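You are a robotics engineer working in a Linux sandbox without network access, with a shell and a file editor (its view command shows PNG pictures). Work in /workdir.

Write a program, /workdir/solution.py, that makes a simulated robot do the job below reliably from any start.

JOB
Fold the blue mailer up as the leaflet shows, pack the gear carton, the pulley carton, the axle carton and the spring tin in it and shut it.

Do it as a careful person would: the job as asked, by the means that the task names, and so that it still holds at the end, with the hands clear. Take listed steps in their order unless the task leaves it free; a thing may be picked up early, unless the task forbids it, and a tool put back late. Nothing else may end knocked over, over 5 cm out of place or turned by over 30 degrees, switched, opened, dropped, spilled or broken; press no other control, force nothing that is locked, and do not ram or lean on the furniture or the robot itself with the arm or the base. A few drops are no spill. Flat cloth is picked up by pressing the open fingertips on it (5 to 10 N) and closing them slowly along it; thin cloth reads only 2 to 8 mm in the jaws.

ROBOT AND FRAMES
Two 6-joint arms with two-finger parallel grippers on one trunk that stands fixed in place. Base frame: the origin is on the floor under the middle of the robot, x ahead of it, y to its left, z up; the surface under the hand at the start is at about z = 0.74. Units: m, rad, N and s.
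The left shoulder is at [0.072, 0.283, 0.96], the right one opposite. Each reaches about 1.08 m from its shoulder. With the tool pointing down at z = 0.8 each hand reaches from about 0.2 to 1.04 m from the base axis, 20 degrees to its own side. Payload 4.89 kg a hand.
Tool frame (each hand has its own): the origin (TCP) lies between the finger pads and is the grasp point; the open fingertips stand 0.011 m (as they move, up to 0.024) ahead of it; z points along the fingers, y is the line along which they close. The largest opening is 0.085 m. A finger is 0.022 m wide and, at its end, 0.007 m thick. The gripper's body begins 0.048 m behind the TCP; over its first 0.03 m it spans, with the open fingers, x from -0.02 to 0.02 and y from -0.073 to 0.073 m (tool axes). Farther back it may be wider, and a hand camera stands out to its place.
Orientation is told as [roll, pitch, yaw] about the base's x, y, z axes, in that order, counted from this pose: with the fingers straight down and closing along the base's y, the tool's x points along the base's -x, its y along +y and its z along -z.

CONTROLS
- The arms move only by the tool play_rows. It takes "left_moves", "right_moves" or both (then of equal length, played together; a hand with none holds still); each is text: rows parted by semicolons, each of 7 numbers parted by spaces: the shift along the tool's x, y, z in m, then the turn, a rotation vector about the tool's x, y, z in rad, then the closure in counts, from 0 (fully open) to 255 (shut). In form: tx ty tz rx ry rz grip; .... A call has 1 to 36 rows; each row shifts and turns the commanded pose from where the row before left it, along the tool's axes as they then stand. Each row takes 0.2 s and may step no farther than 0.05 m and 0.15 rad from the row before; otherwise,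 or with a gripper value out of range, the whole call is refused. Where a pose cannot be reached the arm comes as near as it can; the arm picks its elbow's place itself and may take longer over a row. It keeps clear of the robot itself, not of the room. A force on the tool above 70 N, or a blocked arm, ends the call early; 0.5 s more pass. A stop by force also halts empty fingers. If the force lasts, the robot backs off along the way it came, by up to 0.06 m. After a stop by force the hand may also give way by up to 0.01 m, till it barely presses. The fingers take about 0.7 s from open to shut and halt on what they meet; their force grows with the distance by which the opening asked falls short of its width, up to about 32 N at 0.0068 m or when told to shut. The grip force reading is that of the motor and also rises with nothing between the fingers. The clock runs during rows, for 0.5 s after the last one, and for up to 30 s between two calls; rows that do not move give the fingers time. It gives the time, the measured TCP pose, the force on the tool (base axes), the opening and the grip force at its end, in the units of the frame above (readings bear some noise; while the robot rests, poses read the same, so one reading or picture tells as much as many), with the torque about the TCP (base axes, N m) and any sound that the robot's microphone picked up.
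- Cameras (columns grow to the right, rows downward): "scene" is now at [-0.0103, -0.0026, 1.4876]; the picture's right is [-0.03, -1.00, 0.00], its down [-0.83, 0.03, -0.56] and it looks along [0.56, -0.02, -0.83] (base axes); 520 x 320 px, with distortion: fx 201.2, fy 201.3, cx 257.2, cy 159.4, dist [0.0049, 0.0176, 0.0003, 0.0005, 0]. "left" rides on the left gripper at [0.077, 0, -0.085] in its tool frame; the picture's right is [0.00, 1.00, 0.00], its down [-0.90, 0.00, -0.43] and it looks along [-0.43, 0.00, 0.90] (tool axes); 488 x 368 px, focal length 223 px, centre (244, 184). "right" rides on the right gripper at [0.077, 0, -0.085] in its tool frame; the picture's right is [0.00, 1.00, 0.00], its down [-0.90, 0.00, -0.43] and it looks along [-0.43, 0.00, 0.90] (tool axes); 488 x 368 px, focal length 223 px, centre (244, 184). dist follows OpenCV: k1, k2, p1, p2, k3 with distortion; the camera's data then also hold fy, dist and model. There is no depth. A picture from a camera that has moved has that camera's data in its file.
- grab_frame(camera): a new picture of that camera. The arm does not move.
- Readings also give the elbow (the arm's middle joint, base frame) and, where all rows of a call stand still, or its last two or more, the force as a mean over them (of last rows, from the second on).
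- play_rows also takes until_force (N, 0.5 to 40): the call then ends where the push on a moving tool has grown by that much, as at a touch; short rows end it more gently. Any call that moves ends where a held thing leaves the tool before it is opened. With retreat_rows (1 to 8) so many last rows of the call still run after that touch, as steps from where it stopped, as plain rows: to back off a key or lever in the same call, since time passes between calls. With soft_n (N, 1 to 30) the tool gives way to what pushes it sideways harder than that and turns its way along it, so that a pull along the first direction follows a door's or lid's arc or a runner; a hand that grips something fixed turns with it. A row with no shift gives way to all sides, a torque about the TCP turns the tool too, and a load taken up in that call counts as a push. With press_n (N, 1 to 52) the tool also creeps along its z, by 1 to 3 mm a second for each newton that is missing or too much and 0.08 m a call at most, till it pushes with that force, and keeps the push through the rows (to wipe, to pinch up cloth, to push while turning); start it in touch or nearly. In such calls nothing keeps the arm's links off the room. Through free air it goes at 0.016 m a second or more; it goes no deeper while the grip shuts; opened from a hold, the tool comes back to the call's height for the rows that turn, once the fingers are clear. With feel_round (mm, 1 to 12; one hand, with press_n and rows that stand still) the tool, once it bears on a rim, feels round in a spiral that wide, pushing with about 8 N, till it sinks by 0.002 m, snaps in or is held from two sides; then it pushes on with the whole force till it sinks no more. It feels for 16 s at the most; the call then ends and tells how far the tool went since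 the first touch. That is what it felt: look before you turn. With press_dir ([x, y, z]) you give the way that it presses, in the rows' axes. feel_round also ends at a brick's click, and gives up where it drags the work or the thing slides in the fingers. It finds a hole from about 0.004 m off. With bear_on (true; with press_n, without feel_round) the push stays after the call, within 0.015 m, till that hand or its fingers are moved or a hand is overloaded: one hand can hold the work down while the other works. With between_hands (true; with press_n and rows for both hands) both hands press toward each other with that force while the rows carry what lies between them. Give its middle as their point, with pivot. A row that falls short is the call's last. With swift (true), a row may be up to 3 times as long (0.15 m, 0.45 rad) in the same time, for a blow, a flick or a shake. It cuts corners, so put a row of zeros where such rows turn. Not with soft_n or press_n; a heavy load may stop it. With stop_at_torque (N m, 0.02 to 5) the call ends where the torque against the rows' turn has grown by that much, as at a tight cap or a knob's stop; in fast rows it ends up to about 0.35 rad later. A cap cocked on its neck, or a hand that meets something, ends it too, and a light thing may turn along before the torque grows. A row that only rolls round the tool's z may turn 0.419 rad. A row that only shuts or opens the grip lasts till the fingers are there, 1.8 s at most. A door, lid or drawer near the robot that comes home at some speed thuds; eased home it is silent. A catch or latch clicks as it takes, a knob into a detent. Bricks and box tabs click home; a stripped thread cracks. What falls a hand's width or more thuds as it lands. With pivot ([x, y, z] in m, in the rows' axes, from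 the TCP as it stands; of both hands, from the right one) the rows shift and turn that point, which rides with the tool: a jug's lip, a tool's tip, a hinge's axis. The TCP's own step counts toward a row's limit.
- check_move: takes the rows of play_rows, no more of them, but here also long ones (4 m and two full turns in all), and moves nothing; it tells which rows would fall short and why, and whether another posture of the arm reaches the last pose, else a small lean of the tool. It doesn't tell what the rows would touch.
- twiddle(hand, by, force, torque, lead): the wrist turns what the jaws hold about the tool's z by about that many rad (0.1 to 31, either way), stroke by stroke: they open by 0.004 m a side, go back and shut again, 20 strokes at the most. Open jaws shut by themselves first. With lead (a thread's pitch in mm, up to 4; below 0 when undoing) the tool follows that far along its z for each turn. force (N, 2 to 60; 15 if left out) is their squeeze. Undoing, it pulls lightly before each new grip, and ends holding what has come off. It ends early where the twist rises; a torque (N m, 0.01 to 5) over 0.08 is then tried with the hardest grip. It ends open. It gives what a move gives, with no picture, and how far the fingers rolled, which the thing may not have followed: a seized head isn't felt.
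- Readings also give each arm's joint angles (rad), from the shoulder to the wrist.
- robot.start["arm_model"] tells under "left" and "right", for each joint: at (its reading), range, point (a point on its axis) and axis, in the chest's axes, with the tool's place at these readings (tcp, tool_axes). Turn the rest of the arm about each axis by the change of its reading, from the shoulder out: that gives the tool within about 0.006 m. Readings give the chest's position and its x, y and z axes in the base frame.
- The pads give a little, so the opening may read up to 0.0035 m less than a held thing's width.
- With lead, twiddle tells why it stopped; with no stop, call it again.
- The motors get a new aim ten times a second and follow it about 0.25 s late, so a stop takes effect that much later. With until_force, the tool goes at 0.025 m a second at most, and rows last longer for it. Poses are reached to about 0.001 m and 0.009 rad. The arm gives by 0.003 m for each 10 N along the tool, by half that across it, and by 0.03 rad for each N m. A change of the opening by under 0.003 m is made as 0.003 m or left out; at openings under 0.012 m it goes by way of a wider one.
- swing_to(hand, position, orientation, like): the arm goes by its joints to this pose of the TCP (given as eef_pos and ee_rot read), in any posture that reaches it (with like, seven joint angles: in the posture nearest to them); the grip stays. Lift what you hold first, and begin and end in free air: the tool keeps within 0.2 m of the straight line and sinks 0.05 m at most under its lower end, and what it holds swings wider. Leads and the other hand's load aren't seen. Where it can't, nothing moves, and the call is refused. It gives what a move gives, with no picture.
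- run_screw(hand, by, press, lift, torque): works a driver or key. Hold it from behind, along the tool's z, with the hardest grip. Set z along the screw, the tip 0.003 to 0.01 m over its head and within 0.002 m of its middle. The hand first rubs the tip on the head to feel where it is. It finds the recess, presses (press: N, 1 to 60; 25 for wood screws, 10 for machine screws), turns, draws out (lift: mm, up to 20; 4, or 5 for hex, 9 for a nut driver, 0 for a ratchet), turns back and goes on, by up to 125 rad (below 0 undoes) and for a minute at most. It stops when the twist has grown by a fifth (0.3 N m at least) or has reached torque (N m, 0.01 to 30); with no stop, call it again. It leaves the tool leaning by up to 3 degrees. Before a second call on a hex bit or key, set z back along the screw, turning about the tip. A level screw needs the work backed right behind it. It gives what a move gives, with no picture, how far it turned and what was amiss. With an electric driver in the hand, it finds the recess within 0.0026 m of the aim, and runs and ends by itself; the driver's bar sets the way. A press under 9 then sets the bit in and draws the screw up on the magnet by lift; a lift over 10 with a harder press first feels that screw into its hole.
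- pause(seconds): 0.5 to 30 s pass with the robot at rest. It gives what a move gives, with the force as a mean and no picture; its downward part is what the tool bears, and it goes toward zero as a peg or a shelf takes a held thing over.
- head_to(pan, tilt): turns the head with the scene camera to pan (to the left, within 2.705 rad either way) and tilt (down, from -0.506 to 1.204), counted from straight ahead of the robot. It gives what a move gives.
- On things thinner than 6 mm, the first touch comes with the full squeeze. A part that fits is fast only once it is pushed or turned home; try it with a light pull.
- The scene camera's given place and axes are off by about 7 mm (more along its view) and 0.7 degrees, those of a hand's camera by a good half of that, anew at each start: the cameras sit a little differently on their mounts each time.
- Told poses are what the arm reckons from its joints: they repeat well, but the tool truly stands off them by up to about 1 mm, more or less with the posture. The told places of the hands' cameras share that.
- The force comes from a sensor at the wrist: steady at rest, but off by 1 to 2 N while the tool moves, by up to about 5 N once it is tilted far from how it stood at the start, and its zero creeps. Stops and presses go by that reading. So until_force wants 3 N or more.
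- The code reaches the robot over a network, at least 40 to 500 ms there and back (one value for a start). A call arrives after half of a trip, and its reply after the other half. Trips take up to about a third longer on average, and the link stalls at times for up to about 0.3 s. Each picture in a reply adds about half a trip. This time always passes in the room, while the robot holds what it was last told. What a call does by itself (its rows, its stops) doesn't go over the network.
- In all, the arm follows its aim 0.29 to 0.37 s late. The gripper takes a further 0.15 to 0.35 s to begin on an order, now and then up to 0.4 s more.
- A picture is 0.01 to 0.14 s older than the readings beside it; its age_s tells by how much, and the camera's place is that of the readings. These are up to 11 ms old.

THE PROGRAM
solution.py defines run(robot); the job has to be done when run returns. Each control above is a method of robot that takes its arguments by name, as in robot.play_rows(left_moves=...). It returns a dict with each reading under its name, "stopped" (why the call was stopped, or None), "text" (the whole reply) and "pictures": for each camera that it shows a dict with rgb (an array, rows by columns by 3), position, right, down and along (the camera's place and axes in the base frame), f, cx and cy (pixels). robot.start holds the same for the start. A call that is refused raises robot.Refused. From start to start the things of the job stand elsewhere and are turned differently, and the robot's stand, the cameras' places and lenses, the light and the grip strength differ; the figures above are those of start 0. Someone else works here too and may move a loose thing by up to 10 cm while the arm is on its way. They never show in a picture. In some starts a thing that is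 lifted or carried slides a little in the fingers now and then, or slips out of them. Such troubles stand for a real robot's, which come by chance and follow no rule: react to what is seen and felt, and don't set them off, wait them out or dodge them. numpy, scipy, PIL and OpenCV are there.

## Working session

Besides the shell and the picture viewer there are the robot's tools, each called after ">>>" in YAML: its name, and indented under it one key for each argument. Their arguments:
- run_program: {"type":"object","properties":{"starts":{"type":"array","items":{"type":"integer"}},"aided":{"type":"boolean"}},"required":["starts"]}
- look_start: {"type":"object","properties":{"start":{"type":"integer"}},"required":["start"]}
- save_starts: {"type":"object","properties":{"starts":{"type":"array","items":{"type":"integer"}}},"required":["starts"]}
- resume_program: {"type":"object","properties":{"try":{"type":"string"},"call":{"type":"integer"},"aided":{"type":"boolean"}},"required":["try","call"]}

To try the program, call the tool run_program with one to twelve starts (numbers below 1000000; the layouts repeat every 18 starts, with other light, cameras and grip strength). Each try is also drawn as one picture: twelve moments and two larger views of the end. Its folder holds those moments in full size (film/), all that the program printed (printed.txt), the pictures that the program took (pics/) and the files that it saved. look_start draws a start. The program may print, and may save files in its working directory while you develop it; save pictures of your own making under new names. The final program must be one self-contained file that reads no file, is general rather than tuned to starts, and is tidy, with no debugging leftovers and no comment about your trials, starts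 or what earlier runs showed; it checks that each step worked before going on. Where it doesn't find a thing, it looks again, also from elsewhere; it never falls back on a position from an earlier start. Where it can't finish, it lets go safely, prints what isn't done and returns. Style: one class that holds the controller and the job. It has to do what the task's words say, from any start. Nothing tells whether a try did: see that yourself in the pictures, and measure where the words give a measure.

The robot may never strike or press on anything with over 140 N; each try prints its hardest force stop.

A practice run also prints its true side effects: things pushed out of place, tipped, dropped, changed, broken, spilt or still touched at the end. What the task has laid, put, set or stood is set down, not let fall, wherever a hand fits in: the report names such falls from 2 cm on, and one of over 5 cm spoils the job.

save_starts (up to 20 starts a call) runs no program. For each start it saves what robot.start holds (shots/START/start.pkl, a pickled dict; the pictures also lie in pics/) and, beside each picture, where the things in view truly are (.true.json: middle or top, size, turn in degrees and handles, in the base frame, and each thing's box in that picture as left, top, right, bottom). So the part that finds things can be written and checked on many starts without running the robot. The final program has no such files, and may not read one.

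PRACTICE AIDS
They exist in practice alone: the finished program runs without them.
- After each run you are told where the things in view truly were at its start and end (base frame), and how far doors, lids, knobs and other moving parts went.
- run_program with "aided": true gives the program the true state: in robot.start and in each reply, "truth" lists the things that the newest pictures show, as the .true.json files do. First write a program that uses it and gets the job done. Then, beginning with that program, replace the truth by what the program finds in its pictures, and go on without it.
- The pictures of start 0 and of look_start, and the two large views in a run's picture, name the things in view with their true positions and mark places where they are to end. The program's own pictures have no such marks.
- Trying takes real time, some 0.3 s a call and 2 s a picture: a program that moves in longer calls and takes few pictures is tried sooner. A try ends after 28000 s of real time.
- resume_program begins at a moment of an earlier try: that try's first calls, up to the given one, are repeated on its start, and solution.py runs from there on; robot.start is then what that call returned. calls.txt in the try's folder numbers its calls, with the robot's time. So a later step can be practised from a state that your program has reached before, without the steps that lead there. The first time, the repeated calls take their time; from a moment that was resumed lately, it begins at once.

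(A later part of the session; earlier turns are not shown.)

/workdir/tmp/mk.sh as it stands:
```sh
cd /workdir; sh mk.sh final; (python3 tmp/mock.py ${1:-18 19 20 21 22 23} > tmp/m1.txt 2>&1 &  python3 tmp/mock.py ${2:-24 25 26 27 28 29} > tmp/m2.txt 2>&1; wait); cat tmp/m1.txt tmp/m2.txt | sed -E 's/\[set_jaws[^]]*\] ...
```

```bash
cd /workdir; grep -hE "^V|CRASH|Error" runs/037*/log.txt
```

```text
V (140, 0) 85 30 0 3.5 2 t z8 N8 F -0.6 -4.2 9.1 moved 1 36 turned -3
V (140, 0) 85 30 0 3.5 2 r z8 N7 F -1.6 2.9 5.7 moved 0 0 turned -0
V (140, 0) 85 30 0 10 2 t z8 N24 F -1.2 8.6 18.3 moved 0 40 turned -1
V (140, 0) 85 30 0 10 2 r z8 N25 F -8.0 -4.6 23.2 moved -4 -1 turned 4
V (175, 0) 85 0 0 5 2 t z3 N11 F -0.4 -3.9 8.9 moved -0 29 turned -2
V (175, 0) 85 0 0 5 2 r z3 N11 F 0.4 -0.9 9.9 moved -2 -0 turned 2
V (175, 0) 85 15 0 10 2 t z5 N23 F -1.6 7.7 15.6 moved -1 44 turned -1
V (175, 0) 85 15 0 10 2 r z5 N23 F -2.2 -3.4 18.6 moved -3 -2 turned 4
V (140, 0) 50 0 0 10 2 t z3 N21 F -0.1 -8.1 19.9 moved -0 41 turned -1
V (140, 0) 50 0 0 10 2 r z3 N20 F 1.4 -2.8 18.3 moved 0 0 turned -0
V (140, -40) 85 0 15 6 2 t z15 N7 F -1.2 3.2 5.0 moved 3 44 turned -4
V (140, -40) 85 0 15 6 2 r z14 N6 F 0.4 0.0 2.4 moved 8 8 turned -1
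V (140, 0) 0 0 0 6 2 t z3 N14 F 0.2 -6.8 14.8 moved 2 42 turned -3
V (140, 0) 0 0 0 6 2 r z3 N14 F -1.8 0.4 12.9 moved 0 0 turned -0
V (0, 272) 85 0 0 6 2 t z3 N10 F -0.8 4.0 7.4 moved 1 46 turned 0
V (0, 272) 85 0 0 6 2 r z3 N11 F -0.8 0.5 8.0 moved -3 0 turned 0
V (0, 0) 85 0 0 3.5 2 t z3 N8 F 0.5 -4.1 6.3 moved 1 28 turned -1
V (0, 0) 85 0 0 3.5 2 r z3 N8 F -1.0 -0.8 8.6 moved 0 0 turned 1
V (0, 0) 85 0 0 10 2 t z3 N23 F -0.9 5.2 13.7 moved -1 43 turned 0
V (0, 0) 85 0 0 10 2 r z3 N25 F -1.7 -1.6 18.5 moved -0 -0 turned 1
V (0, 0) 85 0 0 10 1 t z3 N24 F 0.1 -9.5 18.2 moved 1 44 turned 1
V (0, 0) 85 0 0 10 1 r z3 N24 F 1.6 -1.4 17.0 moved 0 0 turned -0
V (140, 0) 85 0 0 3.5 2 t z3 N9 F -0.2 2.4 5.6 moved 1 40 turned -3
V (140, 0) 85 0 0 3.5 2 r z3 N7 F -1.5 1.2 6.6 moved -1 -1 turned 2
V (140, 0) 85 0 0 10 2 t z3 N23 F 0.6 -12.2 20.7 moved 1 40 turned -1
V (140, 0) 85 0 0 10 2 r z3 N22 F -0.2 -1.7 17.1 moved 0 0 turned -0
V (140, 0) 85 0 0 10 1 t z3 N22 F -0.7 7.3 16.8 moved 1 38 turned -3
V (140, 0) 85 0 0 10 1 r z3 N22 F 0.3 0.8 17.9 moved 1 -1 turned 5
V (140, 0) 85 0 0 10 6 t z3 N22 F -0.7 -12.0 19.5 moved 2 44 turned -0
V (140, 0) 85 0 0 10 6 r z3 N22 F -0.3 -2.5 16.7 moved 0 0 turned -0
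V (140, 0) 85 0 0 1.5 2 t z3 N4 F -0.1 1.5 5.0 moved 1 35 turned -3
V (140, 0) 85 0 0 1.5 2 r z3 N5 F -0.6 0.5 4.4 moved -1 -2 turned 1
```

```bash
cd /workdir && ls && wc -l src/* && cat mk.sh
```

```text
__pycache__
dev
dev_033
l2.sh
last.sh
mk.sh
pics
runs
shots
show.py
solution.py
src
start0
tmp
  101 src/a_head.py
  221 src/b_control.py
  381 src/c_vision.py
  136 src/d_plan.py
  315 src/e_fold.py
  170 src/f_pack.py
  114 src/g_job.py
 1438 total
# mk.sh [dev settings...]: final build with no args = "final"
cd /workdir; cat src/a_head.py src/b_control.py src/c_vision.py src/d_plan.py src/e_fold.py src/f_pack.py src/g_job.py > solution.py
if [ "$1" != final ]; then cat dev/harness.py >> solution.py; for a in "$@"; do echo "Dev.$a" >> solution.py; done; fi
python3 -m py_compile solution.py && echo built
```

```bash
cd /workdir && cat src/a_head.py src/b_control.py
```

```text
"""Folds the blue mailer, packs the three cartons and the tin in it and shuts it.

Lengths are millimetres, angles degrees and forces newtons. The mailer frame has its origin on the
table under the middle of the mailer's floor, x to the right, y toward the lid and z up. A side is
-1 (left) or +1 (right). One hand holds the card while the other folds it.
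"""
import re
from collections import namedtuple
from functools import partial

import cv2
import numpy as np
from scipy import ndimage
from scipy.spatial import ConvexHull
from scipy.spatial.transform import Rotation

LEFT, RIGHT, SCENE = "left", "right", "scene"
HAND = {-1: LEFT, 1: RIGHT}
SIDE = {LEFT: -1, RIGHT: 1}
POINTING_DOWN = np.diag([-1.0, 1.0, -1.0])
CARD = 3.0
CELL = 5.0

Pose = namedtuple("Pose", "tcp axes width")
Item = namedtuple("Item", "length width rounding grip_turn drop slot")

# In packing order. The hand cannot reach the walls with a carton in it, so each is set down at
# `drop` and pushed to `slot`. `grip_turn` is the angle from its length to the line of the jaws.
ITEMS = {
    "gear carton": Item(70, 48, 0, 0, (-15, 27), (-49, 27)),
    "pulley carton": Item(60, 44, 0, 0, (-15, -21.5), (-53, -21.5)),
    "axle carton": Item(80, 26, 0, 90, (42, 2), (42, 37)),
    "spring tin": Item(52, 52, 26, 0, (26, -13), (26, -13)),
}
ITEM_HEIGHT = 18.0


def vec(*values):
    return np.array(values, float)


def sin(angle):
    return np.sin(np.radians(angle))


def cos(angle):
    return np.cos(np.radians(angle))


def heading(direction):
    return np.degrees(np.arctan2(direction[1], direction[0]))


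def wrap(angle):
    return (angle + 180) % 360 - 180


def unit(vectors):
    return vectors / (np.linalg.norm(vectors, axis=-1, keepdims=True) + 1e-12)


def turn(x=0.0, y=0.0, z=0.0):
    """The rotation matrix of a rotation vector."""
    return cv2.Rodrigues(np.radians(vec(x, y, z)))[0]


def pointing(azimuth, lean_x=0.0, lean_y=0.0):
    """Tool axes: fingers down, the camera's side toward the azimuth, the wrist leaning toward +x and +y."""
    return turn(x=-lean_y) @ turn(y=lean_x) @ turn(z=azimuth + 180) @ POINTING_DOWN


def cut_panels():
    """The blank: name -> (parent, point on the crease, axis of the crease, outline)."""
    def mirrored(half):
        return half + [(-x, y) for x, y in reversed(half)]

    panels = {"floor": (None, None, None, mirrored([(108, -61.5), (108, 61.5)]))}
    for end, name in ((-1, "front"), (1, "back")):
        panels[name] = ("floor", (0, 61.5 * end), (end, 0), mirrored([(105, 61.5 * end), (105, 124.5 * end)]))
    panels["lid"] = ("back", (0, 124.5), (1, 0), mirrored([(97, 124.5), (97, 244.2)]))
    panels["tuck"] = ("lid", (0, 244.2), (1, 0), mirrored([(92.5, 244.2), (92.5, 278), (90, 288), (81, 297.5), (71, 300.5)]))
    for side, hand in HAND.items():
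        def add(name, parent, half):
            outline = [(side * x, y) for x, y in half]
            panels[f"{hand} {name}"] = (parent, (outline[0][0], 0), (0, -side), outline)

        def strip(near, far, near_half, far_half):
            return [(near, -near_half), (far, -far_half), (far, far_half), (near, near_half)]

        for end, name in ((-1, "front"), (1, "back")):
            ear = [(105, 64.5), (162.2, 65), (162.2, 106), (138, 119.6), (105, 122.3)]
            add(f"{name} ear", name, [(x, y * end) for x, y in ear])
        add("outer wall", "floor", strip(108, 171.3, 62.5, 62.5))
        add("rim", f"{hand} outer wall", strip(171.3, 178.2, 58.3, 58.3))
        add("inner wall", f"{hand} rim", strip(178.2, 238.5, 58.3, 55.3))
        add("wing", "lid", [(97, 125), (111, 129.7), (123, 138.5), (138, 156), (150.7, 177), (150.7, 218), (97, 237.3)])
    return panels


PANELS = cut_panels()
CREASES = [name for name in PANELS if name != "floor"]

class MailerJob:
    """The controller and the job. A step that goes wrong raises RuntimeError and is tried again."""

    def __init__(self, robot):
        self.robot = robot
        self.reply = robot.start
        self.goal = {hand: Pose(*self.measured(hand), self.opening(hand)) for hand in SIDE}
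        self.holds = {}
        self.state = {"x": 0.0, "y": 0.0, "yaw": 0.0, "z": 740.0, **dict.fromkeys(CREASES, 0.0),
                      **{(camera, i): 0.0 for camera in (LEFT, RIGHT, SCENE) for i in range(6)}}
        self.table_colour, self.table, self.items = {}, {}, {}
        self.model_card()

    # ---------------------------------------------------------------- readings and frames

    def note(self, reply):
        self.reply = {**self.reply, **reply}
        return reply

    def measured(self, hand):
        axes = Rotation.from_euler("xyz", self.reply[hand + "_ee_rot"]).as_matrix() @ POINTING_DOWN
        return 1000 * vec(*self.reply[hand + "_eef_pos"]), axes

    def opening(self, hand):
        return 1000 * self.reply[hand + "_gripper_width"]

    def shoulder(self, hand):
        start = self.robot.start
        return 1000 * (vec(*start["chest position"]) + start["arm_model"][hand]["point"][0])

    @staticmethod
    def tip_length(width):
        """How far the fingertips stand ahead of the TCP."""
        return np.interp(width, [0, 18, 31, 45, 58, 72, 85.3], [24.5, 24.6, 23.8, 22.2, 19.9, 16, 11.2])

    @property
    def frame(self):
        return turn(z=self.state["yaw"]), vec(self.state["x"], self.state["y"], self.state["z"])

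    def to_mailer(self, point):
        axes, origin = self.frame
        return (point - origin) @ axes

    def to_base(self, point):
        axes, origin = self.frame
        return origin + point @ axes.T

    def tip(self, hand, offset=(0, 0, 0)):
        tcp, axes = self.measured(hand)
        return self.to_mailer(tcp + axes @ (vec(0, 0, self.tip_length(self.opening(hand))) + offset))

    def force(self, hand):
        return vec(*self.reply[hand + "_wrist_force"]) @ self.frame[0]

    def pose(self, point, axes, width=0.0, offset=(0, 0, 0)):
        """The pose that puts the middle of the fingertips, or a spot offset from it, at a point of the mailer frame."""
        axes = self.frame[0] @ axes
        return Pose(self.to_base(vec(*point)) - axes @ (vec(0, 0, self.tip_length(width)) + offset), axes, width)

    def leeway(self, hand, tcp, axes):
        """About how far the tool may stray from here before the arm is at a limit or meets the robot."""
        side, wrist = SIDE[hand], tcp - 242 * axes[:, 2]
        x, y, z = np.moveaxis(wrist - self.shoulder(hand), -1, 0)
        span = np.hypot(x, y)
        ahead = np.sqrt(np.maximum(span ** 2 - 133 ** 2, 1))
        swing = np.degrees(np.arctan2(y, x) - side * np.arctan2(133, ahead))
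        pitch = np.degrees(np.arctan2(axes[0, 2] * cos(swing) + axes[1, 2] * sin(swing), -axes[2, 2]))
        stretch = np.hypot(ahead - 100 * cos(pitch), z - 100 * sin(pitch))
        outward = cos(pitch) * (axes[0, 0] * cos(swing) + axes[1, 0] * sin(swing)) + sin(pitch) * axes[2, 0]
        roll_left = np.degrees(np.arccos(np.clip(outward, -1, 1))) - 5
        from_other = np.linalg.norm((wrist - self.shoulder(HAND[-side]))[..., :2], axis=-1)
        from_trunk = np.minimum(tcp[..., 0], wrist[..., 0]) + np.maximum(abs(wrist[..., 1]) - 450, 0) - 205
        return np.min([817 - stretch, stretch - 158, span - 160, 4 * roll_left, from_other - 285, from_trunk,
                       8 * (52 - side * swing)], axis=0)

    def in_reach(self, hand, pose):
        """The pose, drawn toward the middle of the arm's range as far as is needed."""
        home = vec(480, -300 * SIDE[hand], pose.tcp[2])
        places = np.linspace(pose.tcp, home, 40)
        return pose._replace(tcp=places[np.minimum(self.leeway(hand, places, pose.axes), 12).argmax()])

    # ---------------------------------------------------------------- motion

    def between(self, hand, a, b, step, rows):
        """Rows from one pose to the next; the hand rolls the way that keeps its last joint off its stop."""
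        def angles(pose):
            lean_x, lean_y, roll = Rotation.from_matrix(pose.axes @ POINTING_DOWN).as_euler("XYZ", degrees=True)
            away = heading(pose.tcp - 242 * pose.axes[:, 2] - self.shoulder(hand)) - 12 * SIDE[hand]
            return vec(lean_x, lean_y, away + wrap(roll - away))

        first, last = angles(a), angles(b)
        if abs(wrap(last[2] - first[2])) < 30:
            last[2] = first[2] + wrap(last[2] - first[2])
        count = int(max(rows, np.ceil(np.linalg.norm(b.tcp - a.tcp) / step), np.ceil(np.linalg.norm(last - first) / 7.5)))
        while True:
            turns = Rotation.from_euler("XYZ", np.linspace(first, last, count + 1), degrees=True)
            if (turns[:-1].inv() * turns[1:]).magnitude().max() < 0.145:
                break
            count += 1
        places = np.linspace(a.tcp, b.tcp, count + 1)
        return [Pose(tcp, axes @ POINTING_DOWN, b.width) for tcp, axes in zip(places[1:], turns[1:].as_matrix())]

    def play(self, hand, path, **options):
        """One call of play_rows; gives why it stopped."""
        rows = []
        for pose in path:
            last = self.goal[hand]
            change = np.r_[(pose.tcp - last.tcp) @ last.axes / 1000, Rotation.from_matrix(last.axes.T @ pose.axes).as_rotvec()]
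            closure = np.interp(pose.width, [0, 2.7, 8, 12.6, 18, 31.3, 45.1, 58.5, 72.2, 85.3],
                                [255, 245, 230, 215, 200, 160, 120, 80, 40, 0])
            rows.append(" ".join(f"{value:.6f}" for value in change) + f" {round(float(closure))}")
            self.goal[hand] = pose
        try:
            reply = self.note(self.robot.play_rows(**{hand + "_moves": ";".join(rows)}, **options))
        except self.robot.Refused as refusal:
            self.settle(hand)
            raise RuntimeError(f"a move of the {hand} hand was refused: {refusal}") from refusal
        return reply["stopped"] or ("out of reach" if "out of reach" in reply["text"] else "")

    def move(self, hand, *poses, step=40, rows=1, **options):
        """Takes a hand through poses, in steps no longer than `step` and with at least `rows` rows to each."""
        def rows_through(targets):
            return [row for a, b in zip([self.goal[hand], *targets], targets) for row in self.between(hand, a, b, step, rows)]

        path, restarts = rows_through(poses), 0
        while path:
            part, path = path[:36], path[36:]
            stopped = self.play(hand, part, **options)
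            if not stopped:
                continue
            self.settle(hand)
            restarts += 1
            if "held thing" in stopped and restarts < 6:
                rest = part[min(int(re.search(r"row (\d+)", stopped)[1]), len(part)) - 1:]
                path = rows_through(rest[:1]) + rest[1:] + path
            elif stopped == "out of reach" and np.linalg.norm(self.goal[hand].tcp - part[-1].tcp) < 12:
                path = rows_through(path[:1]) + path[1:]
            else:
                raise RuntimeError(f"the {hand} hand did not get through: {stopped}")

    def settle(self, hand):
        """Takes the measured pose as the commanded one."""
        self.goal[hand] = Pose(*self.measured(hand), self.goal[hand].width)

    def shift(self, hand, by, **options):
        self.move(hand, self.goal[hand]._replace(tcp=self.goal[hand].tcp + self.frame[0] @ by), **options)

    def set_jaws(self, hand, width, rows=4):
        self.move(hand, self.goal[hand]._replace(width=width), rows=rows)

    def pause(self, seconds):
        self.note(self.robot.pause(seconds=seconds))

    def touch_down(self, hand, depth=25, force=4):
        """Lowers the hand till it touches; gives the height of the fingertips."""
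        start = self.goal[hand]
        path = self.between(hand, start, start._replace(tcp=start.tcp - (0, 0, depth)), 3, 1)
        stopped = self.play(hand, path, until_force=force)
        if "as much as was asked" in stopped:
            self.goal[hand] = start._replace(tcp=vec(*start.tcp[:2], self.measured(hand)[0][2]))
        elif stopped:
            self.settle(hand)
        return self.tip(hand)[2]

    def land(self, hand, point, axes, offset):
        """Sets the shut fingertips on the table beside the card; gives their height."""
        self.move(hand, self.pose((*point[:2], 60), axes, 0, offset), self.pose((*point[:2], 25), axes, 0, offset))
        height = self.touch_down(hand, 32)
        if height > 2.2:
            raise RuntimeError("the fingertip came down on something")
        return height

    def feel_edge(self, hand, direction, force, first=5.0):
        """Steps along the table till the card's edge pushes back."""
        before = self.force(hand) @ direction
        self.shift(hand, direction * first - (0, 0, 0.5), step=2)
        for _ in range(10):
            push = before - self.force(hand) @ direction
            if push > force - 0.7:
                return
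            self.shift(hand, direction * (1.8 if push < 2.5 else max((force - push) / 3, 0.7)))
        raise RuntimeError("the fingertip did not meet the card's edge")

    def bear_down(self, hand, force):
        """Presses down, and keeps pressing while the other hand works."""
        down = [float(value) for value in -self.goal[hand].axes[2]]
        self.move(hand, self.goal[hand], rows=4, press_n=force, press_dir=down, bear_on=True)
        self.settle(hand)
        self.holds[hand] = force

    def rise(self, hand, height):
        """Goes straight up from wherever the hand is, pressed in or not."""
        for _ in range(2):
            self.settle(hand)
            if self.tip(hand)[2] < height - 5:
                self.shift(hand, (0, 0, height - self.tip(hand)[2]))
        self.settle(hand)

    def overhead(self, hand, target, height, swing=0.0, width=0.0):
        """A pose for a view of a target on the table, with the camera swung from the side that faces the shoulder."""
        azimuth = heading(self.shoulder(hand) - target) + swing
        place = vec(target[0] + 38 * cos(azimuth), target[1] + 38 * sin(azimuth), self.state["z"] + height)
        return self.in_reach(hand, Pose(place + (0, 0, self.tip_length(width)), pointing(azimuth), width))

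    def park(self, hand, work=None):
        """Takes the hand high up to its own side, out of the way of work at a point or at the mailer."""
        side, work = SIDE[hand], self.frame[1] if work is None else work
        parked = self.overhead(hand, vec(420, -side * np.clip(430 - side * work[1], 150, 500), 0), 300, 80 * side)
        if np.linalg.norm(self.measured(hand)[0] - parked.tcp) > 15:
            self.settle(hand)
            above = self.goal[hand]._replace(tcp=vec(*self.goal[hand].tcp[:2], parked.tcp[2]))
            self.move(hand, self.in_reach(hand, above), parked, step=48)

    @staticmethod
    def perch_place(side):
        """Where a hand waits between steps: in front of its corner of the mailer, which its camera sees between the jaws."""
        return vec(170 * side, -70, 200), pointing(-90 + 50 * side, 17 * side, -14)

    def perch(self, hand):
        self.move(hand, self.in_reach(hand, self.pose(*self.perch_place(SIDE[hand]), 85)))
```

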